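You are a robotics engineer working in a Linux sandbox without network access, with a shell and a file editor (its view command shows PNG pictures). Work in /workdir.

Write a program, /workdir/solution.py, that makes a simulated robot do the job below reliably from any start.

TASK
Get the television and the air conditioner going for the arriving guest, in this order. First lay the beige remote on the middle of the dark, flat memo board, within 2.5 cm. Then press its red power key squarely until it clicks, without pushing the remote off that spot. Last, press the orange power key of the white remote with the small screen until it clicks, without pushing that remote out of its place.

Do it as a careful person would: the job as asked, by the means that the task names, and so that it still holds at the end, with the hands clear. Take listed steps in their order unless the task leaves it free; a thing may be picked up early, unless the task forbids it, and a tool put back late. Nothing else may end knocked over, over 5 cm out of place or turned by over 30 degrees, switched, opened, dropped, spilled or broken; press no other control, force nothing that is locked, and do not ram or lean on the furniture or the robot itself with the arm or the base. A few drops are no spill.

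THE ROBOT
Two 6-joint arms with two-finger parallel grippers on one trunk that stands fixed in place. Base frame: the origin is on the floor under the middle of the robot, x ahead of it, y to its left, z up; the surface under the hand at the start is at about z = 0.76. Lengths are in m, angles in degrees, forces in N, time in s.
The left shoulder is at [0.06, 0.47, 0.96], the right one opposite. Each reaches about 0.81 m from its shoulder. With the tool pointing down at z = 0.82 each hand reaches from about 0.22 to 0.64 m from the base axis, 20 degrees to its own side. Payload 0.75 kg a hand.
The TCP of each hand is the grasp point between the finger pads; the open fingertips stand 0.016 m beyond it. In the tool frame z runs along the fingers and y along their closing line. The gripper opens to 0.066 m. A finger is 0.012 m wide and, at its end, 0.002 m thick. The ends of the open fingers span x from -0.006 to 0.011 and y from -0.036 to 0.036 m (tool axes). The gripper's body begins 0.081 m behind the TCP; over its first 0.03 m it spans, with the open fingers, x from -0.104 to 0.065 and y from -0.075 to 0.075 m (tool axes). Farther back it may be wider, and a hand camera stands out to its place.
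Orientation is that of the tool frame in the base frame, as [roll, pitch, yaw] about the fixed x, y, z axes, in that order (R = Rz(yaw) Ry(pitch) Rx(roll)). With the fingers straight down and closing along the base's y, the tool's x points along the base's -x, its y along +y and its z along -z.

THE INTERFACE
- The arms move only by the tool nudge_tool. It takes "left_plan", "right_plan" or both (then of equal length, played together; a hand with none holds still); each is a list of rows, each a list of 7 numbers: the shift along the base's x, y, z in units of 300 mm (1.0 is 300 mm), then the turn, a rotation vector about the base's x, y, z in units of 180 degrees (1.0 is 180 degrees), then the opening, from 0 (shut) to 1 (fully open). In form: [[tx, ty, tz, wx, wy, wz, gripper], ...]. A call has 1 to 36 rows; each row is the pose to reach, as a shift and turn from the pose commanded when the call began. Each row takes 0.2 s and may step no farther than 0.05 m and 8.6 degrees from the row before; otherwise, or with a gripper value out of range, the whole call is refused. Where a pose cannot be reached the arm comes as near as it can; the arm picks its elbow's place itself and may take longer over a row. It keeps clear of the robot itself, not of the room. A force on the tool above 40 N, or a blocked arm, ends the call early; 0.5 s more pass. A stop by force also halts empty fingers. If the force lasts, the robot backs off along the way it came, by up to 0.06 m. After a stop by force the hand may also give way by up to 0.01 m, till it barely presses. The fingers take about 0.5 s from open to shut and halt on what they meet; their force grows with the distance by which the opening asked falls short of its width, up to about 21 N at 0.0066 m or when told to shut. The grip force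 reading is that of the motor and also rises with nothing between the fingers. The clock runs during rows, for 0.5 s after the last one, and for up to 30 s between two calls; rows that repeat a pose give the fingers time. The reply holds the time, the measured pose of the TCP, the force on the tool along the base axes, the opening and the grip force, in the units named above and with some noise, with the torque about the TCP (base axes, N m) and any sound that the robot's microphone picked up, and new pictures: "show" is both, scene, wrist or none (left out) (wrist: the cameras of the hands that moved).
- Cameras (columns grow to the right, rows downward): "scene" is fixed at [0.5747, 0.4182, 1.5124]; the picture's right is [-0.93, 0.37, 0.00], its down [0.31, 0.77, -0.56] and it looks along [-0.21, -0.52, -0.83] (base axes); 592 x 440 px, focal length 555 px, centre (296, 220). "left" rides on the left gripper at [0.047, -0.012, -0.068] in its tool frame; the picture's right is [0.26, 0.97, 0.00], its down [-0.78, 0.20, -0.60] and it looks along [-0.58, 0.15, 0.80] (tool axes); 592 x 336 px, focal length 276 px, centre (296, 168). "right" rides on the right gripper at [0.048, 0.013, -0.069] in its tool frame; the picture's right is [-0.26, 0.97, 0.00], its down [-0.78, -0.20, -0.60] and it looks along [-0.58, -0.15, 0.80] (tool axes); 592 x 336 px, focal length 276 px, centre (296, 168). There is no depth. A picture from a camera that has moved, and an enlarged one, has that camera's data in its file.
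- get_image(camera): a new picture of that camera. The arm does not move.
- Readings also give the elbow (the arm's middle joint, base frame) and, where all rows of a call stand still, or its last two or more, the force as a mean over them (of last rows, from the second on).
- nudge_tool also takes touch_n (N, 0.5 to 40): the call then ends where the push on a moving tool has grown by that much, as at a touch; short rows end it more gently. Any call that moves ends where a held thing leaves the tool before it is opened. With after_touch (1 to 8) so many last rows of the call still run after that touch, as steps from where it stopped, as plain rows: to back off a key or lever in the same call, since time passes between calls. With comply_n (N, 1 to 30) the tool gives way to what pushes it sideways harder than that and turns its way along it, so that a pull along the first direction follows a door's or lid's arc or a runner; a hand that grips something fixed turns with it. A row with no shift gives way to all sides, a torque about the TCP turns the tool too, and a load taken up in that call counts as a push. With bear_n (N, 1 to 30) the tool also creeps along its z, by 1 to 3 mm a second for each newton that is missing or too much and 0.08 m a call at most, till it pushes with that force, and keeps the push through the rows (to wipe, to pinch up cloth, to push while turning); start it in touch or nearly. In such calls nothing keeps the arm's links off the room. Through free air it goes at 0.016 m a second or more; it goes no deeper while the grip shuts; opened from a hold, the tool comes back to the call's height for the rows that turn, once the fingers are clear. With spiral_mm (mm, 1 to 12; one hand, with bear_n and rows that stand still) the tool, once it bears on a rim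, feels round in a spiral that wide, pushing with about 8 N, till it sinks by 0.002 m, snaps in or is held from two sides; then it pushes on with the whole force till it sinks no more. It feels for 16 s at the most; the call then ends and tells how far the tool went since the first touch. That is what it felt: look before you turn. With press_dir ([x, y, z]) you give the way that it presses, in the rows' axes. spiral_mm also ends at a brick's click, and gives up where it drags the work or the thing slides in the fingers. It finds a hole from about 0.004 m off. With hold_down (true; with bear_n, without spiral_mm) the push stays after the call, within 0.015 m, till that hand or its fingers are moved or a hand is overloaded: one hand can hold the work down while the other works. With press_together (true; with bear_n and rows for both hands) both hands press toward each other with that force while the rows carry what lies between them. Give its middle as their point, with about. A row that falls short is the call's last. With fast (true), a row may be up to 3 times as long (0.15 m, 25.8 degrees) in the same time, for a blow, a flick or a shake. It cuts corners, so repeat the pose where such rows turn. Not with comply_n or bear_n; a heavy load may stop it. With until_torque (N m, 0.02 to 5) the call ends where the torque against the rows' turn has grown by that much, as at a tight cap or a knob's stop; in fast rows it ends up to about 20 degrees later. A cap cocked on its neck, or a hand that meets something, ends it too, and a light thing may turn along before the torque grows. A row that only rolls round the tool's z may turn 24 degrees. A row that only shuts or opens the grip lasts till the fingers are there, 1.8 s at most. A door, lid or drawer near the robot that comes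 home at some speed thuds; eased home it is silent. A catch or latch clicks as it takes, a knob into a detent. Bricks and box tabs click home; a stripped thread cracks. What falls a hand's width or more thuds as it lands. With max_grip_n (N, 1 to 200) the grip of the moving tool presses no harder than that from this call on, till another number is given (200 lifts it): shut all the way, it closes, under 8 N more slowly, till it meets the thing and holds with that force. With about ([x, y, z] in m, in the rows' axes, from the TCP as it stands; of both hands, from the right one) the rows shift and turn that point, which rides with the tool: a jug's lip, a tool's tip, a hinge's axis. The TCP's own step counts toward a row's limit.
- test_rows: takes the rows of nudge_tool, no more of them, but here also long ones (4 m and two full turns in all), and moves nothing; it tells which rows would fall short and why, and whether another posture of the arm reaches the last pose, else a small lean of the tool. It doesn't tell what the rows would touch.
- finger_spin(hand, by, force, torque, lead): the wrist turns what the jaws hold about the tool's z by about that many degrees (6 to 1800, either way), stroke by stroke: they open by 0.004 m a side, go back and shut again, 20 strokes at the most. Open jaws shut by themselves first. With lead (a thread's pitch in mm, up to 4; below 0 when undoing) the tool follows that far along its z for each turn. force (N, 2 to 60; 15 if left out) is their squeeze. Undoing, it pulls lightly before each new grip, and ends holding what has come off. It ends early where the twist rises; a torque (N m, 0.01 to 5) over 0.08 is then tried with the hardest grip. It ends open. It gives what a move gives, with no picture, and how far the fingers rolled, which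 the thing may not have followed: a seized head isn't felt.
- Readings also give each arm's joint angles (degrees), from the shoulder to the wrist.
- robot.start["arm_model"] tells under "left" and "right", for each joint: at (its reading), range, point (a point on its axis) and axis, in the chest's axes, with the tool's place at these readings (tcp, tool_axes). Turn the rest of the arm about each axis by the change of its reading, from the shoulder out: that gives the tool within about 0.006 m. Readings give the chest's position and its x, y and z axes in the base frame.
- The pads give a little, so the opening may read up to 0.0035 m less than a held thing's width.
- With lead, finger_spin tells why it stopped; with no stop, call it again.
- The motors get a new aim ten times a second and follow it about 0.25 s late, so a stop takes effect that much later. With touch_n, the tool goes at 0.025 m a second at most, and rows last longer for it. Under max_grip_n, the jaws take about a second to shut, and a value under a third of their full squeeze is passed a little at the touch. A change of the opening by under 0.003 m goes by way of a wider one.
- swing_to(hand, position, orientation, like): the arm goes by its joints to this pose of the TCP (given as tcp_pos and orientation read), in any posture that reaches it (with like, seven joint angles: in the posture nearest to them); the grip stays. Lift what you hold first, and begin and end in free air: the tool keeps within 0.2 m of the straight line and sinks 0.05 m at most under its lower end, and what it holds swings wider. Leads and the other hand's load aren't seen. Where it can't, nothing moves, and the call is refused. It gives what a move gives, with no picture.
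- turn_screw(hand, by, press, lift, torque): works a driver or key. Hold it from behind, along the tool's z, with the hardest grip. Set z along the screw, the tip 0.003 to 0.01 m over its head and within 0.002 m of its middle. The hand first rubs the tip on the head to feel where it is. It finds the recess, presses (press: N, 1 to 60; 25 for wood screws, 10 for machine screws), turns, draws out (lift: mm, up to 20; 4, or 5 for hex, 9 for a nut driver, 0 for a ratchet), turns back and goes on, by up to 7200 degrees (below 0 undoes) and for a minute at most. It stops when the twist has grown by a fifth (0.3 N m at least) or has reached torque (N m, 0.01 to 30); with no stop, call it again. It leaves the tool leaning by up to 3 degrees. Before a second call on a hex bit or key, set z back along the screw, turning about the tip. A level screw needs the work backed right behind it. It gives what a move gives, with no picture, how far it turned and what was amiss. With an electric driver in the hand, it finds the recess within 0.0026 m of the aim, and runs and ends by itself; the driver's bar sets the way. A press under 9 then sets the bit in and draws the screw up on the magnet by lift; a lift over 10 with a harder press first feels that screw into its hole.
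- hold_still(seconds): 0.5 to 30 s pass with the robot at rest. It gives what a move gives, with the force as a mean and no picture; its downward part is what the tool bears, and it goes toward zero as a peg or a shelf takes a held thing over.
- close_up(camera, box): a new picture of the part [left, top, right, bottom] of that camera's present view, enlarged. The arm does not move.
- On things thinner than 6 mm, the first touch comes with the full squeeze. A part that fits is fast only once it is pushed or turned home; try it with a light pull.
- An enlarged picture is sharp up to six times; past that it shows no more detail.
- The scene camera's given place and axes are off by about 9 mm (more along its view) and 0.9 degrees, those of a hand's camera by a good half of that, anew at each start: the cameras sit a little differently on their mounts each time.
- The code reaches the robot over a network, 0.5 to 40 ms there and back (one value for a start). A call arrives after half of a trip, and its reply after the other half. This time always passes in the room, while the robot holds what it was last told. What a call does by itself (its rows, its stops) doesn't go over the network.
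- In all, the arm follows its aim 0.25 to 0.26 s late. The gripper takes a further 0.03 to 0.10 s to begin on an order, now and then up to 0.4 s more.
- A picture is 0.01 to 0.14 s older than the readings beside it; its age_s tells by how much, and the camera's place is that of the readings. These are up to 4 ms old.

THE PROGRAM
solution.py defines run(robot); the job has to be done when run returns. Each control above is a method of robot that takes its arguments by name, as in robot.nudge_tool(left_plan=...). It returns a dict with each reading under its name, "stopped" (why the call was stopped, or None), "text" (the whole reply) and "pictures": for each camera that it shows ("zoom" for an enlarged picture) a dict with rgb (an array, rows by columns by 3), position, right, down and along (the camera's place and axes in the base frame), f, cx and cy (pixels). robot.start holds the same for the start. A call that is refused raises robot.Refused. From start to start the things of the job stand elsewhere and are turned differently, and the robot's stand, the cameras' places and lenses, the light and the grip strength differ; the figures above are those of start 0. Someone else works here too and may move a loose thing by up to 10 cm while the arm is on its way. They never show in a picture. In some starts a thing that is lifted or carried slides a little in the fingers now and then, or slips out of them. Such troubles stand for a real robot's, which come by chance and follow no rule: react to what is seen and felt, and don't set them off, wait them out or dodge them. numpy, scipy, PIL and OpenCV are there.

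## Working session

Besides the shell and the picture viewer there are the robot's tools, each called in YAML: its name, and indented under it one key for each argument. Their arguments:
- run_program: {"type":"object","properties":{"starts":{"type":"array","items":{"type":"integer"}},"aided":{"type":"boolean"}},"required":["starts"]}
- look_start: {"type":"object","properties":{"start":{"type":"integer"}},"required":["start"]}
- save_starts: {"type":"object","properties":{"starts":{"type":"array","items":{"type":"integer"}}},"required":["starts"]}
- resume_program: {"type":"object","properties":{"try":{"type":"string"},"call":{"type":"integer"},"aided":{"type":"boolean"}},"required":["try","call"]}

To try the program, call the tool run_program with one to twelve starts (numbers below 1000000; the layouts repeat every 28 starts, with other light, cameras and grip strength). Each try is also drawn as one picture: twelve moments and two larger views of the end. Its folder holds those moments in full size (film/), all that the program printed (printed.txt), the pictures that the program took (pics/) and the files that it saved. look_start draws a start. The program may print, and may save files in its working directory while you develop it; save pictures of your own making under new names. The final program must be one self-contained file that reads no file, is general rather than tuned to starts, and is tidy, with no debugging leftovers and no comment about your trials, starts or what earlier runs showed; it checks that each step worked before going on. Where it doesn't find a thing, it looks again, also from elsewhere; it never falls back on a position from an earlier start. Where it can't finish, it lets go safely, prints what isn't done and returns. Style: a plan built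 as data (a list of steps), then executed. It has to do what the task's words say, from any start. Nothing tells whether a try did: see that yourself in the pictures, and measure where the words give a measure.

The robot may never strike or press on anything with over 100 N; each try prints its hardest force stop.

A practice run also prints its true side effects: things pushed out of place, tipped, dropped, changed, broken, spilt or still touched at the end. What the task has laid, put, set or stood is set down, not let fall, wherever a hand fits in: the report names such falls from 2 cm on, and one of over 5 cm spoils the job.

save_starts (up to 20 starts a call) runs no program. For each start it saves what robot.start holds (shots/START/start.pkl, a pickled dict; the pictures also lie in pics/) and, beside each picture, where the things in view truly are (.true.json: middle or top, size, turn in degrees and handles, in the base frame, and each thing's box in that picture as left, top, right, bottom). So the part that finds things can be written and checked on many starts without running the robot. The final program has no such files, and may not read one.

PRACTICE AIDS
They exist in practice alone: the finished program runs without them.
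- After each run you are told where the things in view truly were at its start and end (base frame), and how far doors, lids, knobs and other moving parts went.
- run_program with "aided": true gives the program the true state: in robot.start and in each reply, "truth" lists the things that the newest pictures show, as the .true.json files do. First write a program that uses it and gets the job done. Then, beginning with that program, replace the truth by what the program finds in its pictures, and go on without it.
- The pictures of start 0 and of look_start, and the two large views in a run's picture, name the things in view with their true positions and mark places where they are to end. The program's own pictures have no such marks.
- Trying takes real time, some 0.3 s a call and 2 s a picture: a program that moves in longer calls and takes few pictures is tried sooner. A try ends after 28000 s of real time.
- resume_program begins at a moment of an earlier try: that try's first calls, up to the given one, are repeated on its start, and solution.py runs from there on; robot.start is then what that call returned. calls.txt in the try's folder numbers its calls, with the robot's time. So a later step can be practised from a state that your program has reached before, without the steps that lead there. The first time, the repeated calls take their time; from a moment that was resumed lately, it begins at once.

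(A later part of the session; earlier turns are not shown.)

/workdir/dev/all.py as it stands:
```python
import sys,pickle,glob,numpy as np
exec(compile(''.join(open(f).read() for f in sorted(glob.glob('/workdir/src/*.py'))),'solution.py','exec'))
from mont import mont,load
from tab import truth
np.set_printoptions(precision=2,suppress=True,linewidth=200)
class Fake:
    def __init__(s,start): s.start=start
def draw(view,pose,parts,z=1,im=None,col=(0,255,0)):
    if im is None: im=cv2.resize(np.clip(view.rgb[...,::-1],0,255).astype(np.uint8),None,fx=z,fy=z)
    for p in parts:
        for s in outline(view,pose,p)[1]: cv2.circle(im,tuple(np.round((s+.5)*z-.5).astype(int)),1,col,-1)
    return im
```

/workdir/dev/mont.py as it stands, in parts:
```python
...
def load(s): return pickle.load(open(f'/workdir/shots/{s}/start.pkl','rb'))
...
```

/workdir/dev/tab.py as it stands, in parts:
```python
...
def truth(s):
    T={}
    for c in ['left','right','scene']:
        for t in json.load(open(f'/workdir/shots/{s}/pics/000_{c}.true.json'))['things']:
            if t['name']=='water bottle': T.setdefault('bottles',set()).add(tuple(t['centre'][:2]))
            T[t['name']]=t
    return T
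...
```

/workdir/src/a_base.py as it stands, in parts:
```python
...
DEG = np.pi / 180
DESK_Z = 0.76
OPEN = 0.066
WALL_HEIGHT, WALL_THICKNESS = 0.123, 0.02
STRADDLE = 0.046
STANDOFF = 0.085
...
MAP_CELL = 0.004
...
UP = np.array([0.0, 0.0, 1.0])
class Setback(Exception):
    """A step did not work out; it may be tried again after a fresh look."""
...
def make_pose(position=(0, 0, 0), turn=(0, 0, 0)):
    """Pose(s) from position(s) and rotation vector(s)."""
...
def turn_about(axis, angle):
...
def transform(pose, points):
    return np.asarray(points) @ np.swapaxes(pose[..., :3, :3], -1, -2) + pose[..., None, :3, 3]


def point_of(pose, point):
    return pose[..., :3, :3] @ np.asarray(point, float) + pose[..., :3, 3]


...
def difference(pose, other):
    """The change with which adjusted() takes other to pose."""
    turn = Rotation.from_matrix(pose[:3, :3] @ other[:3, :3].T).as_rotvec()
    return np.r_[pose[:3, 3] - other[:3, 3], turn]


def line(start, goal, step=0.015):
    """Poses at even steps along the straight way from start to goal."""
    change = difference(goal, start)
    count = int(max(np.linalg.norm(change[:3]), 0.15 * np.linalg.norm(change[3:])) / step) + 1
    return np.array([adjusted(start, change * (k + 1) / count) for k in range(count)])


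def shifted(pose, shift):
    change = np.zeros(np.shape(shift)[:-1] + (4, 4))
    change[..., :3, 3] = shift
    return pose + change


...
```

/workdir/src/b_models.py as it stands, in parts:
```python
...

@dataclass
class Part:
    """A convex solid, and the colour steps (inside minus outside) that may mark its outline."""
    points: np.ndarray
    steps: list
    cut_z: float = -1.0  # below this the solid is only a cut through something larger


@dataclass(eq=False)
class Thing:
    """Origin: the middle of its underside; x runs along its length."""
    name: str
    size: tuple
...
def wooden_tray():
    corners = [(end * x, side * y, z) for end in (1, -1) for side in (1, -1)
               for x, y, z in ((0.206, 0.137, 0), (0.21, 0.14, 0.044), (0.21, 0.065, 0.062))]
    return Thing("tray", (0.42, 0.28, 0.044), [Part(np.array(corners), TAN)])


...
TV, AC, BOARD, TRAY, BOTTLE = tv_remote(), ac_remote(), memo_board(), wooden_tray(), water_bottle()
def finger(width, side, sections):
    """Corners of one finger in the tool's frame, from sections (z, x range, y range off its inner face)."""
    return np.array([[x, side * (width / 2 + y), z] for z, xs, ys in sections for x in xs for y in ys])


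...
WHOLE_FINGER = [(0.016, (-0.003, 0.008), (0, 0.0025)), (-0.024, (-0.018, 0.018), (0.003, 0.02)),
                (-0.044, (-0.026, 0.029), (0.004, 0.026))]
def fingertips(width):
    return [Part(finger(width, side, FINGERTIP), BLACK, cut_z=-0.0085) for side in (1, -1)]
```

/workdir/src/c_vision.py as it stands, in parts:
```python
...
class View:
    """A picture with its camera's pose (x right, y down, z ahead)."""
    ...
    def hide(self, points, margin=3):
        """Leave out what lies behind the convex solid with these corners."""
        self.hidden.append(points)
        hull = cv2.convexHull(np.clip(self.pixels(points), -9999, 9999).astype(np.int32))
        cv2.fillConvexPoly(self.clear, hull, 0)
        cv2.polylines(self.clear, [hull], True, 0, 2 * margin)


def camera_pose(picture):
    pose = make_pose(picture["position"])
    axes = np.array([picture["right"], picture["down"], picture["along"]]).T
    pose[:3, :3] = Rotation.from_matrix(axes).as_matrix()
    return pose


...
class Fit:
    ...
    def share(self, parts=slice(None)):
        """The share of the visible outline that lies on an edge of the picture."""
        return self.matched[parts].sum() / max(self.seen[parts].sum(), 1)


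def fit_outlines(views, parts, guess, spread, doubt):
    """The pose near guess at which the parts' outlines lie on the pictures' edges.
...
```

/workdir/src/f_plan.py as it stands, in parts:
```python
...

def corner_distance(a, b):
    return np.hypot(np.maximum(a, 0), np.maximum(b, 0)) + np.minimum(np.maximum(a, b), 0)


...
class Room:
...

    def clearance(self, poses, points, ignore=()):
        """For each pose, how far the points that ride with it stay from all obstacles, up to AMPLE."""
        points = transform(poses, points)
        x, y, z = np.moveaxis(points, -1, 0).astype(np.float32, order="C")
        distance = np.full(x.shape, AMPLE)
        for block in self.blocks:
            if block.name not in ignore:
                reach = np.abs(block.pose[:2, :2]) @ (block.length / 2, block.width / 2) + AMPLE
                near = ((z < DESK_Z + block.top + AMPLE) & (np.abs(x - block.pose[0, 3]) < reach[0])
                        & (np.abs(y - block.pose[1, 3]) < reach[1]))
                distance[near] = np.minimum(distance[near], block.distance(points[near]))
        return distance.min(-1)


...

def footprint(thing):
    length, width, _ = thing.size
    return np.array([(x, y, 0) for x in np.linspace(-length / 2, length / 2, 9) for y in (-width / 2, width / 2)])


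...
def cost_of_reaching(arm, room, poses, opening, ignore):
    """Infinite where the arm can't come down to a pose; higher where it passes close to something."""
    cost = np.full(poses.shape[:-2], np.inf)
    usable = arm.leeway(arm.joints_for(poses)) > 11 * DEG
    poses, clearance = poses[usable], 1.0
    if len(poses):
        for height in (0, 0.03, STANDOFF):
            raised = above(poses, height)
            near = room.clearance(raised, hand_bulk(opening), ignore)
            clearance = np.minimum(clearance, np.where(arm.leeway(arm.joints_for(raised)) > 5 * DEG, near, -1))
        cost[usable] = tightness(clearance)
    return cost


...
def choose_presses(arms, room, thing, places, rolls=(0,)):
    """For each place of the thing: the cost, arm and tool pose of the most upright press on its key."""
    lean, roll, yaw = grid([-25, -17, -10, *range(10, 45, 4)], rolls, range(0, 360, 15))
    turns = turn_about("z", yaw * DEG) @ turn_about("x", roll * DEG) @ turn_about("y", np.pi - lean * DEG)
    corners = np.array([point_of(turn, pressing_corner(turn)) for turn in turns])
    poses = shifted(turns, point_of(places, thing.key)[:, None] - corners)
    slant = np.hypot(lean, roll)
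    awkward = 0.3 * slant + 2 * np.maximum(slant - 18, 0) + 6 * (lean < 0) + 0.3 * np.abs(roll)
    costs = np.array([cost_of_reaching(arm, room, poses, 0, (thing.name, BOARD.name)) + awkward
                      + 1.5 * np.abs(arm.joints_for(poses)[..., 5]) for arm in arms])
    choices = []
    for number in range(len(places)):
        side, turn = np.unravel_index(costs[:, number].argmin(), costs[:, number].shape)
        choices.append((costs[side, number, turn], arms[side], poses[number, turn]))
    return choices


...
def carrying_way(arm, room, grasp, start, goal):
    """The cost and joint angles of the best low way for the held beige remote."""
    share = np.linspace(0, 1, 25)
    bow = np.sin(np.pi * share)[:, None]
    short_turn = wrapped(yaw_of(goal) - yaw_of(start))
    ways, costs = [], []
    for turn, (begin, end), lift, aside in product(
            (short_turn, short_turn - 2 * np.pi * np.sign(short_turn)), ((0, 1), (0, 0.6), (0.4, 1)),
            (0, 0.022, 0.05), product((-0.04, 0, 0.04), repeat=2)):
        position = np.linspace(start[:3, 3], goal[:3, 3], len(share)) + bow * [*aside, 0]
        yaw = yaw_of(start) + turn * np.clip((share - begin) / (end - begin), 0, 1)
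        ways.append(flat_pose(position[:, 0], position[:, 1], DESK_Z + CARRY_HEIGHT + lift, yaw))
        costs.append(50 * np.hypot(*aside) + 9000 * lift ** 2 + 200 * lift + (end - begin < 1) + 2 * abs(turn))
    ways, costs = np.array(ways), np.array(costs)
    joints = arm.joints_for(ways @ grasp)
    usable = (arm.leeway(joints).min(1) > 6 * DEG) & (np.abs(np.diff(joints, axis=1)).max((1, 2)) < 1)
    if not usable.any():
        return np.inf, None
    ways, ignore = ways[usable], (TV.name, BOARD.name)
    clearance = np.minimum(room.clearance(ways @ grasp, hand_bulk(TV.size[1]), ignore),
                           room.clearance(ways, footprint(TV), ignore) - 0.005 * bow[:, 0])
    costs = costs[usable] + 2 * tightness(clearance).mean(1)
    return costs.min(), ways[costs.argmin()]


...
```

View /workdir/start0/pics/000_scene.png

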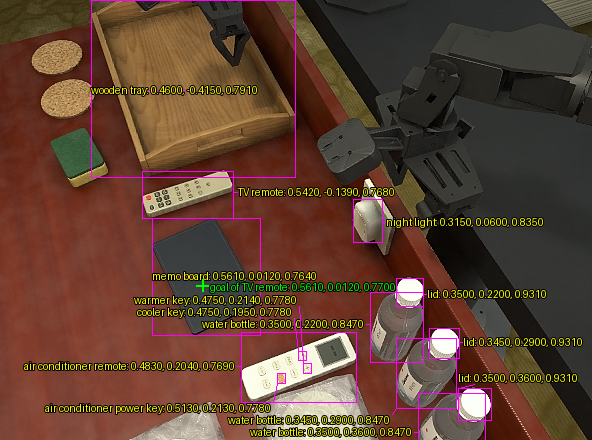

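```bash
cd /workdir && cat dev/mont.py dev/tab.py; ls runs/006_start6 runs/006_start6/* | head -60; cat runs/006_start6/printed.txt | head -120; ls shots | tr '\n' ' '
```

```text
import pickle,sys,numpy as np,cv2
def load(s): return pickle.load(open(f'/workdir/shots/{s}/start.pkl','rb'))
def mont(ims,cols):
    h=max(i.shape[0] for i in ims); w=max(i.shape[1] for i in ims)
    rows=(len(ims)+cols-1)//cols
    o=np.zeros((rows*h,cols*w,3),np.uint8)
    for k,i in enumerate(ims): o[k//cols*h:k//cols*h+i.shape[0],k%cols*w:k%cols*w+i.shape[1]]=i
    return o
if __name__=='__main__':
    cam=sys.argv[1]; out=sys.argv[2]; ims=[]
    for s in sys.argv[3:]:
        im=load(s)['pictures'][cam]['rgb'][:,:,::-1].copy()
        cv2.putText(im,s,(5,25),0,0.9,(0,255,255),2); ims.append(im)
    cv2.imwrite(out,mont(ims,3))
import json,glob,pickle,sys,numpy as np
def truth(s):
    T={}
    for c in ['left','right','scene']:
        for t in json.load(open(f'/workdir/shots/{s}/pics/000_{c}.true.json'))['things']:
            if t['name']=='water bottle': T.setdefault('bottles',set()).add(tuple(t['centre'][:2]))
            T[t['name']]=t
    return T
if __name__=='__main__':
  for s in range(34):
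    T=truth(s)
    d=pickle.load(open(f'shots/{s}/start.pkl','rb'))
    R=np.array(d['arm_model']['right']['point'][1][:2]);L=np.array(d['arm_model']['left']['point'][1][:2])
    g=lambda n:np.array(T[n]['centre'][:2]) if n in T else np.array([np.nan]*2)
    n=np.linalg.norm
    tv,b,k=g('TV remote'),g('memo board'),g('air conditioner power key')
    print(s,'tv',tv,T['TV remote']['yaw'],'R%.3f'%n(tv-R),'| b',b,(T['memo board']['yaw']+90)%180,'R%.3f L%.3f'%(n(b-R),n(b-L)),'| k',k,T['air conditioner remote']['yaw'],'L%.3f'%n(k-L),'| bot',min(T['bottles'],key=lambda p:p[1]),T['TV remote']['foot_top_z'][0],R,np.round(d['right_tcp_pos'],2),np.round(d['left_tcp_pos'],2))
runs/006_start6/calls.txt
runs/006_start6/film.png
runs/006_start6/log.pkl
runs/006_start6/printed.txt
runs/006_start6/solution.py

runs/006_start6:
calls.txt
film
film.png
log.pkl
pics
printed.txt
solution.py

runs/006_start6/film:
00_0s.png
01_6s.png
02_18s.png
03_27s.png
04_33s.png
05_46s.png
06_56s.png
07_67s.png
08_76s.png
09_81s.png
10_93s.png
11_98s.png

runs/006_start6/pics:
000_left.json
000_left.png
000_right.json
000_right.png
000_scene.json
000_scene.png
005_right.json
005_right.png
008_right.json
008_right.png
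010_right.json
010_right.png
014_right.json
014_right.png
016_right.json
016_right.png
018_right.json
018_right.png
022_right.json
022_right.png
024_right.json
024_right.png
030_right.json
030_right.png
035_right.json
035_right.png
043_left.json
043_left.png
046_left.json
046_left.png
  err [-2.5  -1.9  -9.4  -0.76  0.7   0.43] sag [-0.03 -0.69 -0.61  0.07  0.36  0.3 ] F [-11.0, -10.8, 1.9]
sight beige remote 1.00 210 [ 2.84 -0.98 -0.6  -0.29 -0.16 -0.62]
  err [-0.73 -0.75 -0.77 -0.09 -0.04  0.09] sag [-0.04 -0.58 -0.99  0.24  0.6   0.21] F [-11.1, -11.9, 3.8]
sight beige remote 0.98 248 [-0.95  0.43  0.75 -0.23  0.11  0.16]
rel [ 0.25 -1.36 38.69  0.18 -0.19 -0.15]
  err [ 0.81  0.06  0.73  0.23 -0.25 -0.14] sag [-0.   -0.47 -1.11  0.37  0.91 -0.05] F [-8.8, -9.2, 4.0]
sight beige remote 0.94 254 [ 0.15  0.05 -0.32 -0.02  0.09 -0.02]
rel [ 0.92 -0.04 30.88  0.32 -0.39 -0.13]
  err [-2.22 -1.91 -1.58 -0.31  0.36 -0.42] sag [-0.05 -0.43 -1.46  0.41  0.62 -0.48] F [-5.1, -4.8, 7.5]
  err [ 1.28  1.29 -0.08  0.53 -0.14  0.19] sag [ 0.07 -0.48 -1.42  0.09  1.21 -0.15] F [-12.5, -9.8, 4.6]
sight beige remote 0.85 276 [ 0.47 -0.04 -0.27 -0.21  0.1  -0.  ]
rel [ 0.95  1.19  0.07  0.73 -0.23  0.12]
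0.0372 33.0
in hand 0.84 [-1.    1.56  0.43  0.06 -0.01  0.6 ] 0.0372
  err [ 0.2  0.3  1.   0.   0.3 -0.1] sag [ 0.13 -0.55 -0.99 -0.34  0.67  0.19] F [-0.1, -0.6, -9.9]
in hand 0.82 [-0.01  0.01 -0.03  0.04  0.06  0.  ] 0.0372
  err [-2.79 -2.04 -5.88 -0.28  0.28  0.11] sag [ 0.07 -0.41 -2.36 -0.28  1.5   0.05] F [-17.8, -21.2, 1.8]
  err [0.01 0.26 0.52 0.   0.06 0.08] sag [ 0.08 -0.44 -2.17 -0.39  1.34  0.22] F [-18.2, -21.1, 1.5]
in hand 0.84 [ 0.04 -0.    0.02 -0.03 -0.01 -0.01] 0.0372
board 1.00 [27] [-2.17  0.53 -0.46 -0.45  0.1  -0.59]
rel [ 2.05 -0.58 18.72  0.51  0.01  0.07]
  err [ 2.07  0.03  1.24  0.22 -0.14  0.  ] sag [ 0.25 -0.5  -1.86 -0.49  1.38  0.42] F [-13.1, -17.4, 3.1]
in hand 0.84 [ 0.    0.   -0.01 -0.01  0.01  0.  ] 0.0372
board 1.00 [25] [ 0.87  0.04  0.05  0.21 -0.03  0.04]
rel [ 1.12  0.35  9.54  0.05 -0.11 -0.04]
  err [-0.48 -0.48 -0.26 -0.31 -0.01 -0.2 ] sag [ 0.15 -0.57 -1.75 -0.18  1.04  0.08] F [-3.6, -5.8, 5.8]
1 [ 0.5   1.2   0.    0.32 -0.31  0.07] [1.4, 0.7, 6.4]
2 [ 1.    1.8  -0.4   0.48 -0.46  0.1 ] [1.9, 2.3, 9.7]
3 [ 1.4   2.3  -0.5   0.67 -0.71  0.04] [3.6, 2.0, 10.4]
in hand 0.83 [ 0.25  0.06  0.24 -0.05  0.9  -0.14] 0.0372
relaxed [ 1.3   2.2  -0.2   0.55 -0.65  0.  ]
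open [ 1.2   2.5  -0.5   0.63 -0.62 -0.06]
  err [ 0.2   1.9   3.1   0.21 -0.03 -0.03] sag [ 0.08 -0.7  -0.92 -0.33  0.51  0.12] F [-1.6, -1.3, -7.8]
sight beige remote 1.00 237 [-0.24  1.69 -0.2   0.46  0.09 -0.27]
  err [-2.26  0.25 13.83  0.56 -1.82 -0.15] sag [ 0.28  0.42  1.05 -0.67 -0.7   0.1 ] F [1.5, 1.7, -7.0]
  err [ -0.6   -2.8  -15.4    1.9    0.7    0.09] sag [-0.05 -0.87  0.51 -0.09 -0.4   0.09] F [-12.9, 11.0, -6.5]
  err [-3.66  0.84 -7.96  0.02  1.46 -0.6 ] sag [-0.26 -0.78 -0.82  1.3  -0.27 -0.79] F [-21.7, 18.5, -0.1]
sight beige remote 1.00 1 [ 0.24 -0.06  0.09  0.   -0.   -0.01]
  err [ 0.52  0.01 -1.95 -0.27 -0.29 -0.56] sag [-0.39 -0.58 -1.74  1.75  0.84 -1.67] F [5.2, -4.4, 5.5]
sight beige remote 0.94 124 [ 0.89  0.96 -5.07  2.83  1.26  3.89]
tip [-0.8  -2.41 34.09]
  err [ 1.62 -0.98  6.24 -0.26 -0.55  0.67] sag [-0.27 -0.35 -1.17  1.14  0.61 -0.73] F [-3.0, 4.6, 2.8]
sight beige remote 0.95 265 [ 1.79 -0.05  0.64 -1.06 -0.09 -0.42]
tip [-0.21 -0.96 17.85]
  err [-1.71  0.87 -3.09  0.28  0.14 -0.06] sag [-0.2   0.04 -2.46  1.01  1.22 -0.7 ] F [3.5, -3.2, 5.4]
sight beige remote 0.95 320 [-0.99  0.71  0.74 -0.57  0.66 -0.58]
tip [-1.14  1.17  2.1 ]
1 [-0.89  0.14  0.82] [3.7, -5.7, 6.7] {'heard': 'click'}
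clock: 69.9
left_tcp_pos: [0.578, 0.0126, 0.798]
left_orientation: [179.4, 27.8, 137.9]
left_wrist_force: [3.7, -5.7, 6.7]
left_mean force: [4.42, -5.03, 6.7]
left_wrist_torque: [0.25, 0.22, 0.02]
left_gripper_width: 0.0
left_gripper_force: 25.4
left_joint angles: [41.5, 68.3, 0.0, 29.5, -0.4, 54.4, -0.3]
left_elbow: [0.285, 0.2691, 1.0144]
right_tcp_pos: [0.2485, -0.4478, 1.1159]
right_orientation: [179.8, 2.1, 179.9]
right_wrist_force: [3.7, 2.0, -1.4]
right_mean force: [3.59, 1.05, -0.13]
right_wrist_torque: [-0.04, -0.15, -0.04]
right_gripper_width: 0.066
right_gripper_force: 0.1
right_joint angles: [6.7, -32.2, 0.0, 108.7, 0.0, 101.4, 6.8]
right_elbow: [-0.0476, -0.4847, 1.2463]
left joints allow a turn about the tool's z of: [170.0, -170.0]
chest position: [0.0, 0.0001, 0.9599]
chest axes: [[1.0, 0.0, 0.0001], [0.0, 1.0, 0.0], [-0.0001, 0.0, 1.0]]
heard: click dict_keys(['stopped', 'text', 'clock', 'left_tcp_pos', 'left_orientation', 'left_wrist_force', 'left_mean force', 'left_wrist_torque', 'left_gripper_width', 'left_gripper_force', 'left_joint angles', 'left_elbow', 'right_tcp_pos', 'right_orientation', 'right_wrist_force', 'right_mean force', 'right_wrist_torque', 'right_gripper_width', 'right_gripper_force', 'right_joint angles', 'right_elbow', "left joints allow a turn about the tool's z of", 'chest position', 'chest axes', 'heard', 'truth', 'pictures'])
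sight beige remote 0.97 318 [ 0.43 -0.24 -0.3   0.02 -0.12 -0.09]
[]
sight beige remote 0.98 63 [-0.07  0.43  0.8   0.69 -0.27  0.  ]
  err [-11.01  11.87   1.01  -0.39  -0.06   0.31] sag [-0.38  1.34 -4.13  1.18  1.89 -0.51] F [0.5, 0.3, -5.5]
  err [ 7.94 -5.73  0.67  0.01 -0.41 -0.45] sag [-0.38 -0.68 -0.36  0.98  0.45 -0.93] F [18.4, -16.2, -3.0]
sight white remote 0.74 278 [-1.56  5.91  3.07  0.51 -0.39  3.23]
  err [-1.9   1.16  0.14 -0.04  0.35 -0.03] sag [-0.44 -0.38 -0.87  1.3   0.41 -1.15] F [2.1, -2.1, 5.3]
sight white remote 0.78 291 [-0.03 -0.38 -0.7  -0.55  0.56 -0.56]
tip [-2.74  1.06 30.54]
  err [-0.09 -0.77 -0.08  0.15 -0.17 -0.08] sag [-0.29 -0.44 -0.76  1.02  0.41 -0.96] F [-11.7, 7.9, 3.5]
sight white remote 0.88 256 [-0.21 -0.7  -0.13  0.11 -0.17 -0.02]
tip [ 0.25  0.06 12.58]
  err [-1.12  1.61 -1.34 -0.04  0.06  0.2 ] sag [-0.36 -0.21 -1.49  1.07  0.88 -0.85] F [2.1, -2.6, 5.0]
sight white remote 0.86 214 [-0.06  0.18 -0.16 -0.16 -0.16 -0.12]
tip [-1.3   1.52  3.89]
1 [-0.99  1.28  1.36] [0.1, -0.6, 5.3] {}
2 [-0.67  0.86 -0.24] [1.9, -0.3, 7.7] {'heard': 'click'}
clock: 91.2
left_tcp_pos: [0.4921, 0.1168, 0.7941]
left_orientation: [179.7, 9.6, 140.5]
left_wrist_force: [1.9, -0.3, 7.7]
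left_mean force: [1.18, -0.8, 6.98]
left_wrist_torque: [0.22, 0.28, 0.0]
left_gripper_width: 0.0002
left_gripper_force: 25.1
left_joint angles: [39.3, 45.9, 0.0, 70.9, -0.3, 53.6, 0.0]
left_elbow: [0.2597, 0.3093, 1.127]
right_tcp_pos: [0.2482, -0.4477, 1.1166]
right_orientation: [179.7, 2.3, 179.9]
right_wrist_force: [2.9, 0.3, 0.6]
right_mean force: [2.36, 0.28, 0.55]
right_wrist_torque: [-0.02, 0.01, -0.05]
right_gripper_width: 0.066
right_gripper_force: 0.0
right_joint angles: [6.7, -32.4, 0.0, 108.7, 0.0, 101.4, 6.8]
right_elbow: [-0.0472, -0.4808, 1.2464]
left joints allow a turn about the tool's z of: [170.0, -170.0]
chest position: [0.0, 0.0001, 0.9599]
chest axes: [[1.0, 0.0, 0.0001], [0.0, 1.0, 0.0], [-0.0001, 0.0, 1.0]]
heard: click dict_keys(['stopped', 'text', 'clock', 'left_tcp_pos', 'left_orientation', 'left_wrist_force', 'left_mean force', 'left_wrist_torque', 'left_gripper_width', 'left_gripper_force', 'left_joint angles', 'left_elbow', 'right_tcp_pos', 'right_orientation', 'right_wrist_force', 'right_mean force', 'right_wrist_torque', 'right_gripper_width', 'right_gripper_force', 'right_joint angles', 'right_elbow', "left joints allow a turn about the tool's z of", 'chest position', 'chest axes', 'heard', 'truth', 'pictures'])
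sight white remote 0.76 201 [ 0.4  -0.5   0.23  0.08 -0.1   0.09]
[]
sight white remote 0.82 323 [ 0.29  0.93 -0.25 -0.07  0.21  0.53]
  err [ 1.57 -1.22  4.43  0.18  0.2  -0.1 ] sag [-0.37 -0.89  0.58  1.08 -0.77 -0.96] F [-0.7, -0.4, -7.9]
0 1 10 11 12 13 14 15 16 17 18 19 2 20 21 22 23 24 25 26 27 28 29 3 30 31 32 33 4 5 6 7 8 9 
```

```bash
cd /workdir/dev && python3 mont.py scene m1.png 7 23 24 2 21 16 && python3 -c "
from all import *
d=load(0); a=Arm(Fake(d),'left'); print(a.links,a.shoulder,a.joints/DEG)
for s in (21,23,24):
    T=truth(s); nl=T['night light']['centre']; t=T['TV remote']; print(s,t['centre'],t['yaw'],'gap',t['centre'][1]-.02-(nl[1]-.265),'wall',nl[0]-.025,T['memo board']['centre'],T['memo board']['yaw'])
print(sorted({n for s in range(34) for n in truth(s)}))
"
```

```text
[0.31 0.3  0.2 ] [0.06 0.47 0.96] [-50.89  23.06  73.39   0.07  84.27 -50.9 ]
21 [0.582, -0.163, 0.768] 90.0 gap 0.02200000000000002 wall 0.33999999999999997 [0.53, -0.018, 0.764] 99.0
23 [0.539, -0.173, 0.768] 90.0 gap 0.012000000000000038 wall 0.29 [0.511, 0.007, 0.764] -179.0
24 [0.579, -0.064, 0.768] 90.0 gap 0.021000000000000005 wall 0.29 [0.391, 0.106, 0.764] -161.0
['TV menu key', 'TV power key', 'TV remote', 'TV remote key 0', 'TV remote key 3', 'TV remote key 4', 'TV remote key 5', 'TV remote key 6', 'TV remote key 7', 'TV remote key 8', 'TV remote key 9', 'air conditioner power key', 'air conditioner remote', 'bottles', 'channel down key', 'channel up key', 'cooler key', 'display light key', 'fan speed key', 'last channel key', 'lid', 'memo board', 'mode key', 'night light', 'sleep key', 'swing key', 'volume down key', 'warmer key', 'water bottle', 'wooden tray']
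```

View /workdir/dev/m1.png

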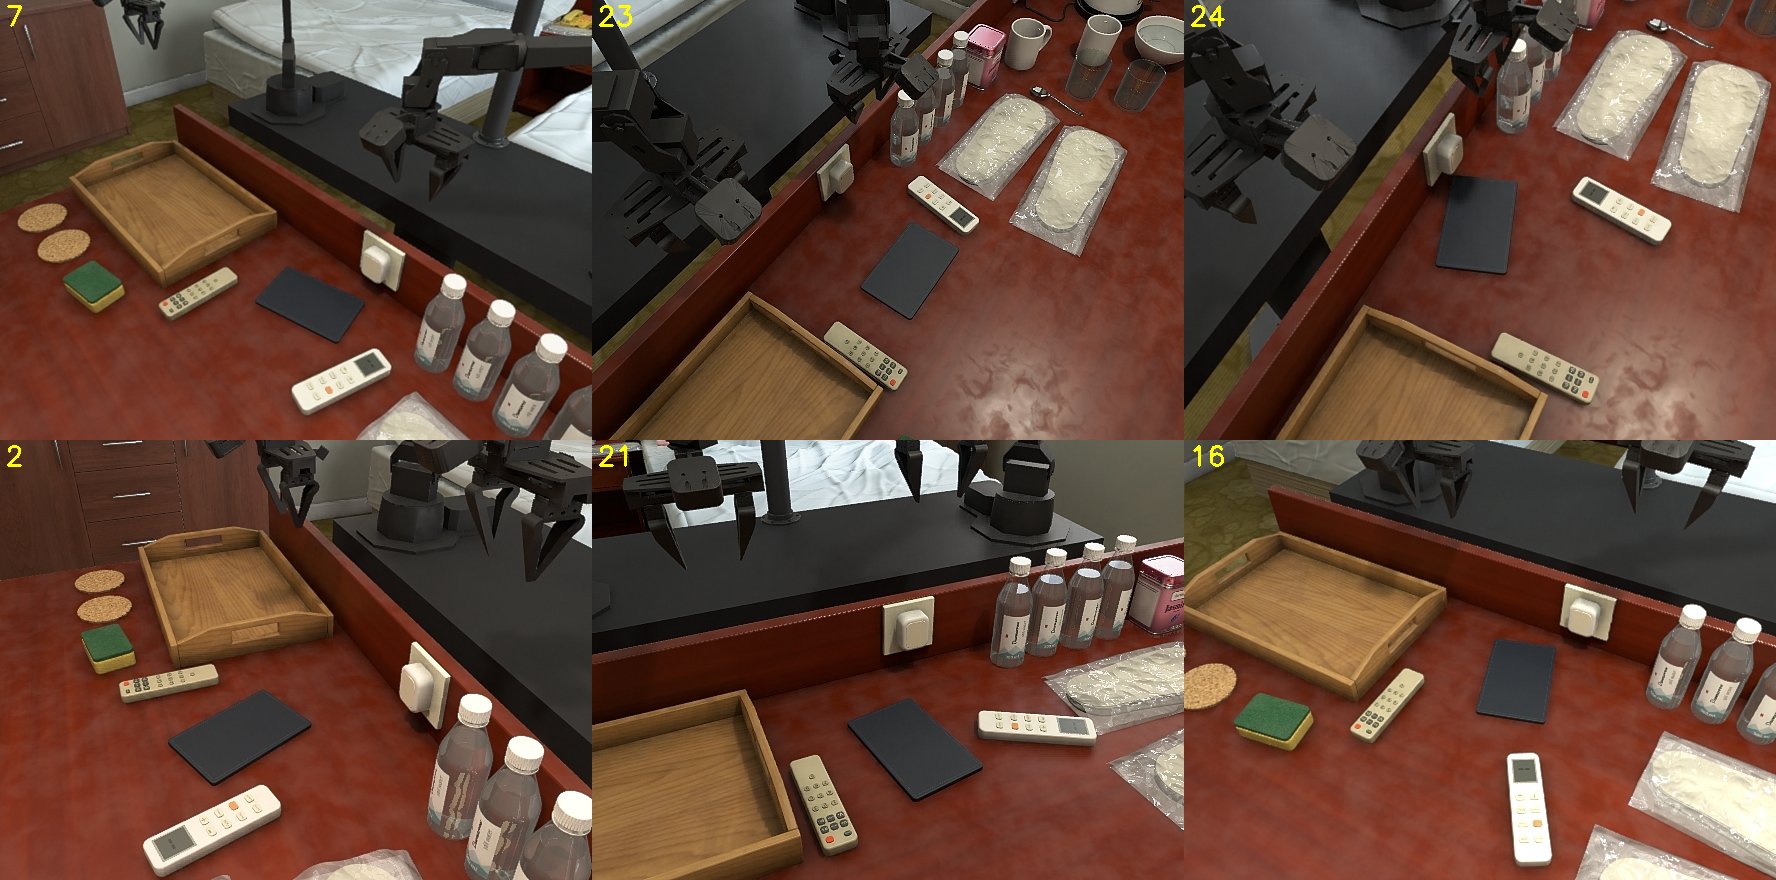

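```bash
cd /workdir && cp -r src src_ctx2 && cat > src/e_arm.py <<'EOF'


# ---------------------------------------------------------------- the arms

class Arm:
    """One arm with its camera. Its poses are those of the tool, in the room as the scene camera sees it.

    Joints: swing of the waist, tilt of the upper arm, bend of the elbow, roll of the forearm,
    pitch of the wrist, spin of the hand.
    """
    LOW = np.array([-170, -80, 24, -95, 10, -174]) * DEG
    HIGH = np.array([170, 90, 170, 95, 126, 174]) * DEG
    PLAY = np.array([0.15, 1.35, 0.4, 0.17, 0.27, 0.17]) * DEG  # friction holds a joint this far off its aim
    USUAL_SAG = np.array([0, -0.95, 0, 0, 0.25, 0]) * DEG  # a joint's aim minus its angle, apart from the play
    PARKED = np.array([0, -32, 109, 0, 103, 0]) * DEG
    TILT = np.eye(6)[1]

    def __init__(self, robot, side):
        self.robot, self.side = robot, side
        model = robot.start["arm_model"][side]
        corners = np.array([model["point"][1], model["point"][3], model["point"][5], model["tcp"]])
        self.shoulder = corners[0] + robot.start["chest position"]
        self.links = np.linalg.norm(np.diff(corners, axis=0), axis=1)
        self.shift = np.zeros(3)  # from the readings' frame to the room's
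        self.bias = np.eye(4)  # from the tool as read to the true one
        self.clicks = 0
        self.take_in(robot.start)
        self.opening = OPEN
        self.aim, self.sag, self.way = self.joints + self.USUAL_SAG, self.USUAL_SAG, np.zeros(6)
        self.given_mount = np.linalg.inv(self.reading) @ camera_pose(robot.start["pictures"][side])
        self.mount = self.given_mount

    # Readings and kinematics

    def take_in(self, reply):
        turn = Rotation.from_euler("xyz", reply[self.side + "_orientation"], degrees=True).as_rotvec()
        self.reading = make_pose(reply[self.side + "_tcp_pos"], turn)
        self.width = reply[self.side + "_gripper_width"]
        self.clicks += "click" in str(reply.get("heard"))

    @property
    def pose(self):
        return shifted(self.reading, self.shift) @ self.bias

    @property
    def joints(self):
        return self.joints_for(self.pose)

    def joints_for(self, poses):
        upper, fore, hand = self.links
        poses = poses @ np.linalg.inv(self.bias)
        x, y, z = np.moveaxis(point_of(poses, (0, 0, -hand)) - self.shift - self.shoulder, -1, 0)
        bend = np.arccos(np.clip((x * x + y * y + z * z - upper ** 2 - fore ** 2) / (2 * upper * fore), -1, 1))
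        tilt = np.arctan2(np.hypot(x, y), z) - np.arctan2(fore * np.sin(bend), upper + fore * np.cos(bend))
        swing = np.arctan2(y, x)
        wrist = turn_about("y", -tilt - bend) @ turn_about("z", -swing) @ poses
        return np.stack([swing, tilt, bend, np.arctan2(wrist[..., 1, 2], wrist[..., 0, 2]),
                         np.arccos(np.clip(wrist[..., 2, 2], -1, 1)),
                         np.arctan2(wrist[..., 2, 1], -wrist[..., 2, 0])], -1)

    def frames_at(self, joints):
        """The frame at the far end of each joint's link."""
        frames = [make_pose(self.shoulder + self.shift)]
        for axis, angle, link in zip("zyyzyz", np.moveaxis(joints, -1, 0), (0, *self.links[:2], 0, 0, self.links[2])):
            frames.append(frames[-1] @ turn_about(axis, angle) @ make_pose(link * UP))
        return frames[1:]

    def pose_at(self, joints):
        return self.frames_at(joints)[-1] @ self.bias

    def leeway(self, poses):
        """How far the joints stay from the nearest end of their usable ranges."""
        joints = self.joints_for(poses)
        return np.minimum(joints - self.LOW, self.HIGH - joints).min(-1)

    def reach(self, poses):
        return np.linalg.norm(poses[..., :2, 3] - (self.shoulder + self.shift)[:2], axis=-1)

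    # The camera

    def photograph(self):
        reply = self.robot.get_image(camera=self.side)
        self.reading = camera_pose(reply["pictures"][self.side]) @ np.linalg.inv(self.given_mount)
        self.clicks += "click" in str(reply.get("heard"))
        return reply["pictures"][self.side]

    def view(self):
        view = View(self.photograph(), self.pose @ self.mount)
        for side in (1, -1):
            view.hide(transform(self.pose, finger(self.width, side, WHOLE_FINGER)), 4)
        return view

    def calibrate(self):
        """Find where the camera sits from where it shows the open fingertips."""
        views = [View(picture, self.given_mount) for picture in (self.robot.start["pictures"][self.side], self.photograph())]
        fit = max((fit_outlines(views, fingertips(self.width), make_pose((x, y, 0)), [0.008] * 3 + [0.01] * 3, 0.005)
                   for x, y in product(np.linspace(-0.012, 0.012, 5), repeat=2)), key=lambda fit: fit.matched.sum())
        if fit.share() < 0.6:
            raise Setback(f"the {self.side} camera doesn't show its fingers clearly")
        self.mount = np.linalg.inv(fit.pose) @ self.given_mount

    def anchor(self, seen, known):
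        """Correct the readings so that a thing seen at one pose stands at its known pose."""
        tool = known @ np.linalg.inv(seen) @ self.pose
        self.bias[:3, :3] = self.reading[:3, :3].T @ tool[:3, :3]
        self.shift = tool[:3, 3] - self.reading[:3, 3]

    # Moving

    def send(self, aims, pace=0.02):
        """Lead the motors' aim through these joint angles, pace metres to a row at most."""
        rows = [self.aim]
        for aim in aims:
            step = difference(self.pose_at(aim), self.pose_at(rows[-1]))
            count = max(np.linalg.norm(step[:3]) / pace, np.linalg.norm(step[3:]) / min(6 * pace, 7 * DEG),
                        np.abs(aim - rows[-1]).max() / (7 * DEG))
            rows += list(np.linspace(rows[-1], aim, int(count) + 2)[1:])
        rows = rows[1:] + [rows[-1]] * 2
        for first in range(0, len(rows), 24):
            batch = rows[first:first + 24]
            start = self.pose_at(self.aim)
            plan = [[*(difference(pose, start) / np.repeat([0.3, np.pi], 3)).tolist(), self.opening / OPEN]
                    for pose in self.pose_at(np.array(batch))]
            reply = self.robot.nudge_tool(**{self.side + "_plan": plan}, show="none")
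            self.take_in(reply)
            self.aim = batch[-1]
            if reply["stopped"]:
                self.aim, self.way = self.joints + self.sag, np.zeros(6)
                raise Setback(f"the {self.side} arm was stopped: {reply['stopped']}")

    def follow(self, path, pace=0.02):
        """Move through these joint angles, leading each joint by its play and its sag."""
        aims, last = [], self.joints
        for joints in path:
            way = np.where(np.abs(joints - last) > 0.03 * DEG, np.sign(joints - last), self.way)
            if np.any(way[1:3] != self.way[1:3]):
                aims.append(last + self.sag + way * self.PLAY)
            aims.append(joints + self.sag + way * self.PLAY)
            self.way, last = way, joints
        self.send(aims, pace)
        self.sag = self.aim - self.joints - self.way * self.PLAY

    def glide(self, goal, pace=0.02):
        """Move the tool to goal along a straight line."""
        self.follow(self.joints_for(line(self.pose, goal)), pace)

    def travel(self, joints):
        """Rise above everything on the desk, cross over and come down at these joint angles."""
        path = np.linspace(self.joints, joints, 9)
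        for _ in range(3):
            poses = self.pose_at(path)
            path = path - np.outer(np.maximum(TRAVEL_Z - poses[:, 2, 3], 0) / self.reach(poses), self.TILT)
        self.follow([*path, joints], 0.04)

    def steer(self, point, shift):
        """Shift a point of the tool a little. The elbow, whose play would spoil that, stays as it is."""
        moves = np.eye(6)[[0, 1, 3, 4]]
        slopes = (point_of(self.pose_at(self.joints + 1e-4 * moves), point) - point_of(self.pose, point)) / 1e-4
        step = moves.T @ slopes @ np.linalg.solve(slopes.T @ slopes + 0.001 * np.eye(3), shift)
        if shift[2] <= 0:
            step[1] = max(step[1], 0)
        self.follow([self.joints + step], 0.008)

    def creep(self, point, goal):
        """Lower a point of the tool to goal in short steps, keeping it straight above that."""
        for _ in range(8):
            error = goal - point_of(self.pose, point)
            if np.hypot(*error[:2]) < 0.0008 and error[2] > -0.001:
                break
            self.steer(point, np.r_[error[:2], np.clip(0.8 * error[2], -0.006, 0)])

    def rise(self, height):
        self.steer((0, 0, 0), height * UP)

    def bear_down(self, depth):
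        """Lower the aim by the shoulder alone; the soft joints turn what the tool can't follow into a light push."""
        before = self.pose[2, 3]
        self.send([self.aim + self.TILT * depth / self.reach(self.pose)])
        return before - self.pose[2, 3]

    def relax(self):
        self.way = np.zeros(6)
        self.send([self.joints + self.sag])

    def set_jaws(self, opening):
        self.opening = opening
        self.send([self.aim] * 4)
EOF
python3 - <<'EOF'
import re
p='/workdir/src/f_plan.py'; s=open(p).read()
s=s.replace('''def corner_distance(a, b):''','''@dataclass
class Clutter(Block):
    """Low things of any shape, given as a map of level distances from them."""
    gaps: np.ndarray = None

    def distance(self, points):
        local = (points[..., :2] - self.pose[:2, 3]) @ self.pose[:2, :2] + (self.length / 2, self.width / 2)
        cells = np.clip(np.round(local / MAP_CELL).astype(int), 0, np.subtract(self.gaps.shape, 1))
        return corner_distance(self.gaps[cells[..., 0], cells[..., 1]], points[..., 2] - DESK_Z - self.top)


def corner_distance(a, b):''')
s=s.replace('''    def clearance(self, poses''','''    def add_clutter(self, wall, gaps):
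        length, width = np.multiply(gaps.shape, MAP_CELL)
        self.blocks.append(Clutter("clutter", wall @ make_pose((length / 2, 0, 0)), length, width, 0.035, gaps=gaps))

    def clearance(self, poses''')
s=s.replace('''def footprint(thing):''','''def forearm_bulk():
    """Points on the underside of the forearm, in its frame at the wrist."""
    return np.array([(0.03, y, z) for y in (-0.03, 0, 0.03) for z in np.linspace(-0.3, 0, 11)])


def footprint(thing):''')
s=s.replace("arm.leeway(arm.joints_for(poses))","arm.leeway(poses)").replace("arm.leeway(arm.joints_for(raised))","arm.leeway(raised)")
s=s.replace('''    poses, clearance = poses[usable], 1.0
    if len(poses):
''','''    poses = poses[usable]
    if len(poses):
        clearance = room.clearance(arm.frames_at(arm.joints_for(poses))[2], forearm_bulk())
''')
s=s.replace("usable = (arm.leeway(joints).min(1) > 6 * DEG)","usable = (arm.leeway(ways @ grasp).min(1) > 6 * DEG)")
s=s.replace("(thing.name, BOARD.name)) + awkward",'(thing.name, BOARD.name, "clutter")) + awkward')
open(p,'w').write(s)
p='/workdir/src/a_base.py'; s=open(p).read()
s=s.replace("OPEN = 0.066\n","OPEN = 0.066\nTRAVEL_Z = 1.01\n")
open(p,'w').write(s)
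p='/workdir/src/b_models.py'; s=open(p).read()
s=s.replace("(0.206, 0.137, 0)","(0.208, 0.138, 0)")
open(p,'w').write(s)
EOF
cd dev && (python3 p1.py 0 2 14 15 16 17 & python3 p1.py 3 4 8 21 22 26; wait); cat p1a.txt p1b.txt | grep -E "^(0|2|14|15|16|17|3|4|8|21|22|26) "
```

```text
3  | r cost 5 along -3 lean 5 roll 0 flip 1 -> (0.42,-0.04) yaw -81 lift 26 LAST || r 3 lean 10 roll 0 || l 4 lean 14 roll 0 3s
0  | r cost 27 along 3 lean 5 roll 0 flip 0 -> (0.46,-0.06) yaw 100 lift 26  | l cost 10 along -2 lean 30 roll 0 flip 1 -> (0.56,0.01) yaw 126 lift 26 LAST || l 4 lean 14 roll 0 || l 3 lean 10 roll 0 4s
4  | r cost 11 along 2 lean 25 roll 0 flip 0 -> (0.46,0.01) yaw 29 lift 26 LAST || l 5 lean 18 roll 0 || l 3 lean 10 roll 0 1s
8  | r cost 27 along 3 lean 10 roll 0 flip 0 -> (0.52,-0.18) yaw -60 lift 26  | r cost 14 along 18 lean 25 roll 0 flip 1 -> (0.64,-0.10) yaw -143 lift 26 LAST || r 4 lean 14 roll 0 || l 6 lean 18 roll 0 6s
2  | r cost 32 along 12 lean 15 roll 0 flip 0 -> (0.44,-0.18) yaw -20 lift 26  | r cost 8 along -2 lean 15 roll 0 flip 1 -> (0.54,-0.06) yaw -148 lift 26 LAST || r 3 lean 10 roll 0 || l 23 lean 24 roll -10 8s
21  | r cost 46 along -18 lean 19 roll -12 flip 0 -> (0.53,-0.02) yaw 99 lift 26 LAST || l 6 lean 18 roll 0 || l 4 lean 14 roll 0 1s
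22  | r cost 19 along -18 lean 21 roll 6 flip 0 -> (0.50,-0.04) yaw -29 lift 26 LAST || r 6 lean 18 roll 0 || l 9 lean 18 roll 0 2s
26  | r cost 34 along -18 lean 21 roll -6 flip 0 -> (0.53,-0.01) yaw 78 lift 26 LAST || l 15 lean 22 roll 0 || l 26 lean -20 roll -10 1s
14  | r cost 21 along -8 lean 26 roll -6 flip 0 -> (0.43,0.01) yaw 54 lift 26 LAST || l 3 lean 10 roll 0 || l 15 lean 22 roll 0 4s
15  | l cost 11 along 2 lean 16 roll -6 flip 0 -> (0.51,0.09) yaw 51 lift 26 LAST || l 3 lean 10 roll 0 || l 3 lean 10 roll 0 1s
16  | r cost 16 along 2 lean 16 roll -6 flip 0 -> (0.43,-0.00) yaw 57 lift 26 LAST || l 3 lean 10 roll 0 || l 40 lean 31 roll -10 4s
17  | r cost 10 along -3 lean 0 roll 0 flip 1 -> (0.44,-0.05) yaw -129 lift 26 LAST || r 3 lean 10 roll 0 || l 43 lean 34 roll 0 4s
2  | r cost 32 along 12 lean 15 roll 0 flip 0 -> (0.44,-0.18) yaw -20 lift 26  | r cost 8 along -2 lean 15 roll 0 flip 1 -> (0.54,-0.06) yaw -148 lift 26 LAST || r 3 lean 10 roll 0 || l 23 lean 24 roll -10 7s
14  | r cost 21 along -8 lean 26 roll -6 flip 0 -> (0.43,0.01) yaw 54 lift 26 LAST || l 3 lean 10 roll 0 || l 15 lean 22 roll 0 3s
21  | r cost 46 along -18 lean 19 roll -12 flip 0 -> (0.53,-0.02) yaw 99 lift 26 LAST || l 6 lean 18 roll 0 || l 4 lean 14 roll 0 1s
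22  | r cost 19 along -18 lean 21 roll 6 flip 0 -> (0.50,-0.04) yaw -29 lift 26 LAST || r 6 lean 18 roll 0 || l 9 lean 18 roll 0 1s
26  | r cost 34 along -18 lean 21 roll -6 flip 0 -> (0.53,-0.01) yaw 78 lift 26 LAST || l 15 lean 22 roll 0 || l 26 lean -20 roll -10 1s
8  | r cost 27 along 3 lean 10 roll 0 flip 0 -> (0.52,-0.18) yaw -60 lift 26  | r cost 14 along 18 lean 25 roll 0 flip 1 -> (0.64,-0.10) yaw -143 lift 26 LAST || r 4 lean 14 roll 0 || l 6 lean 18 roll 0 6s
```

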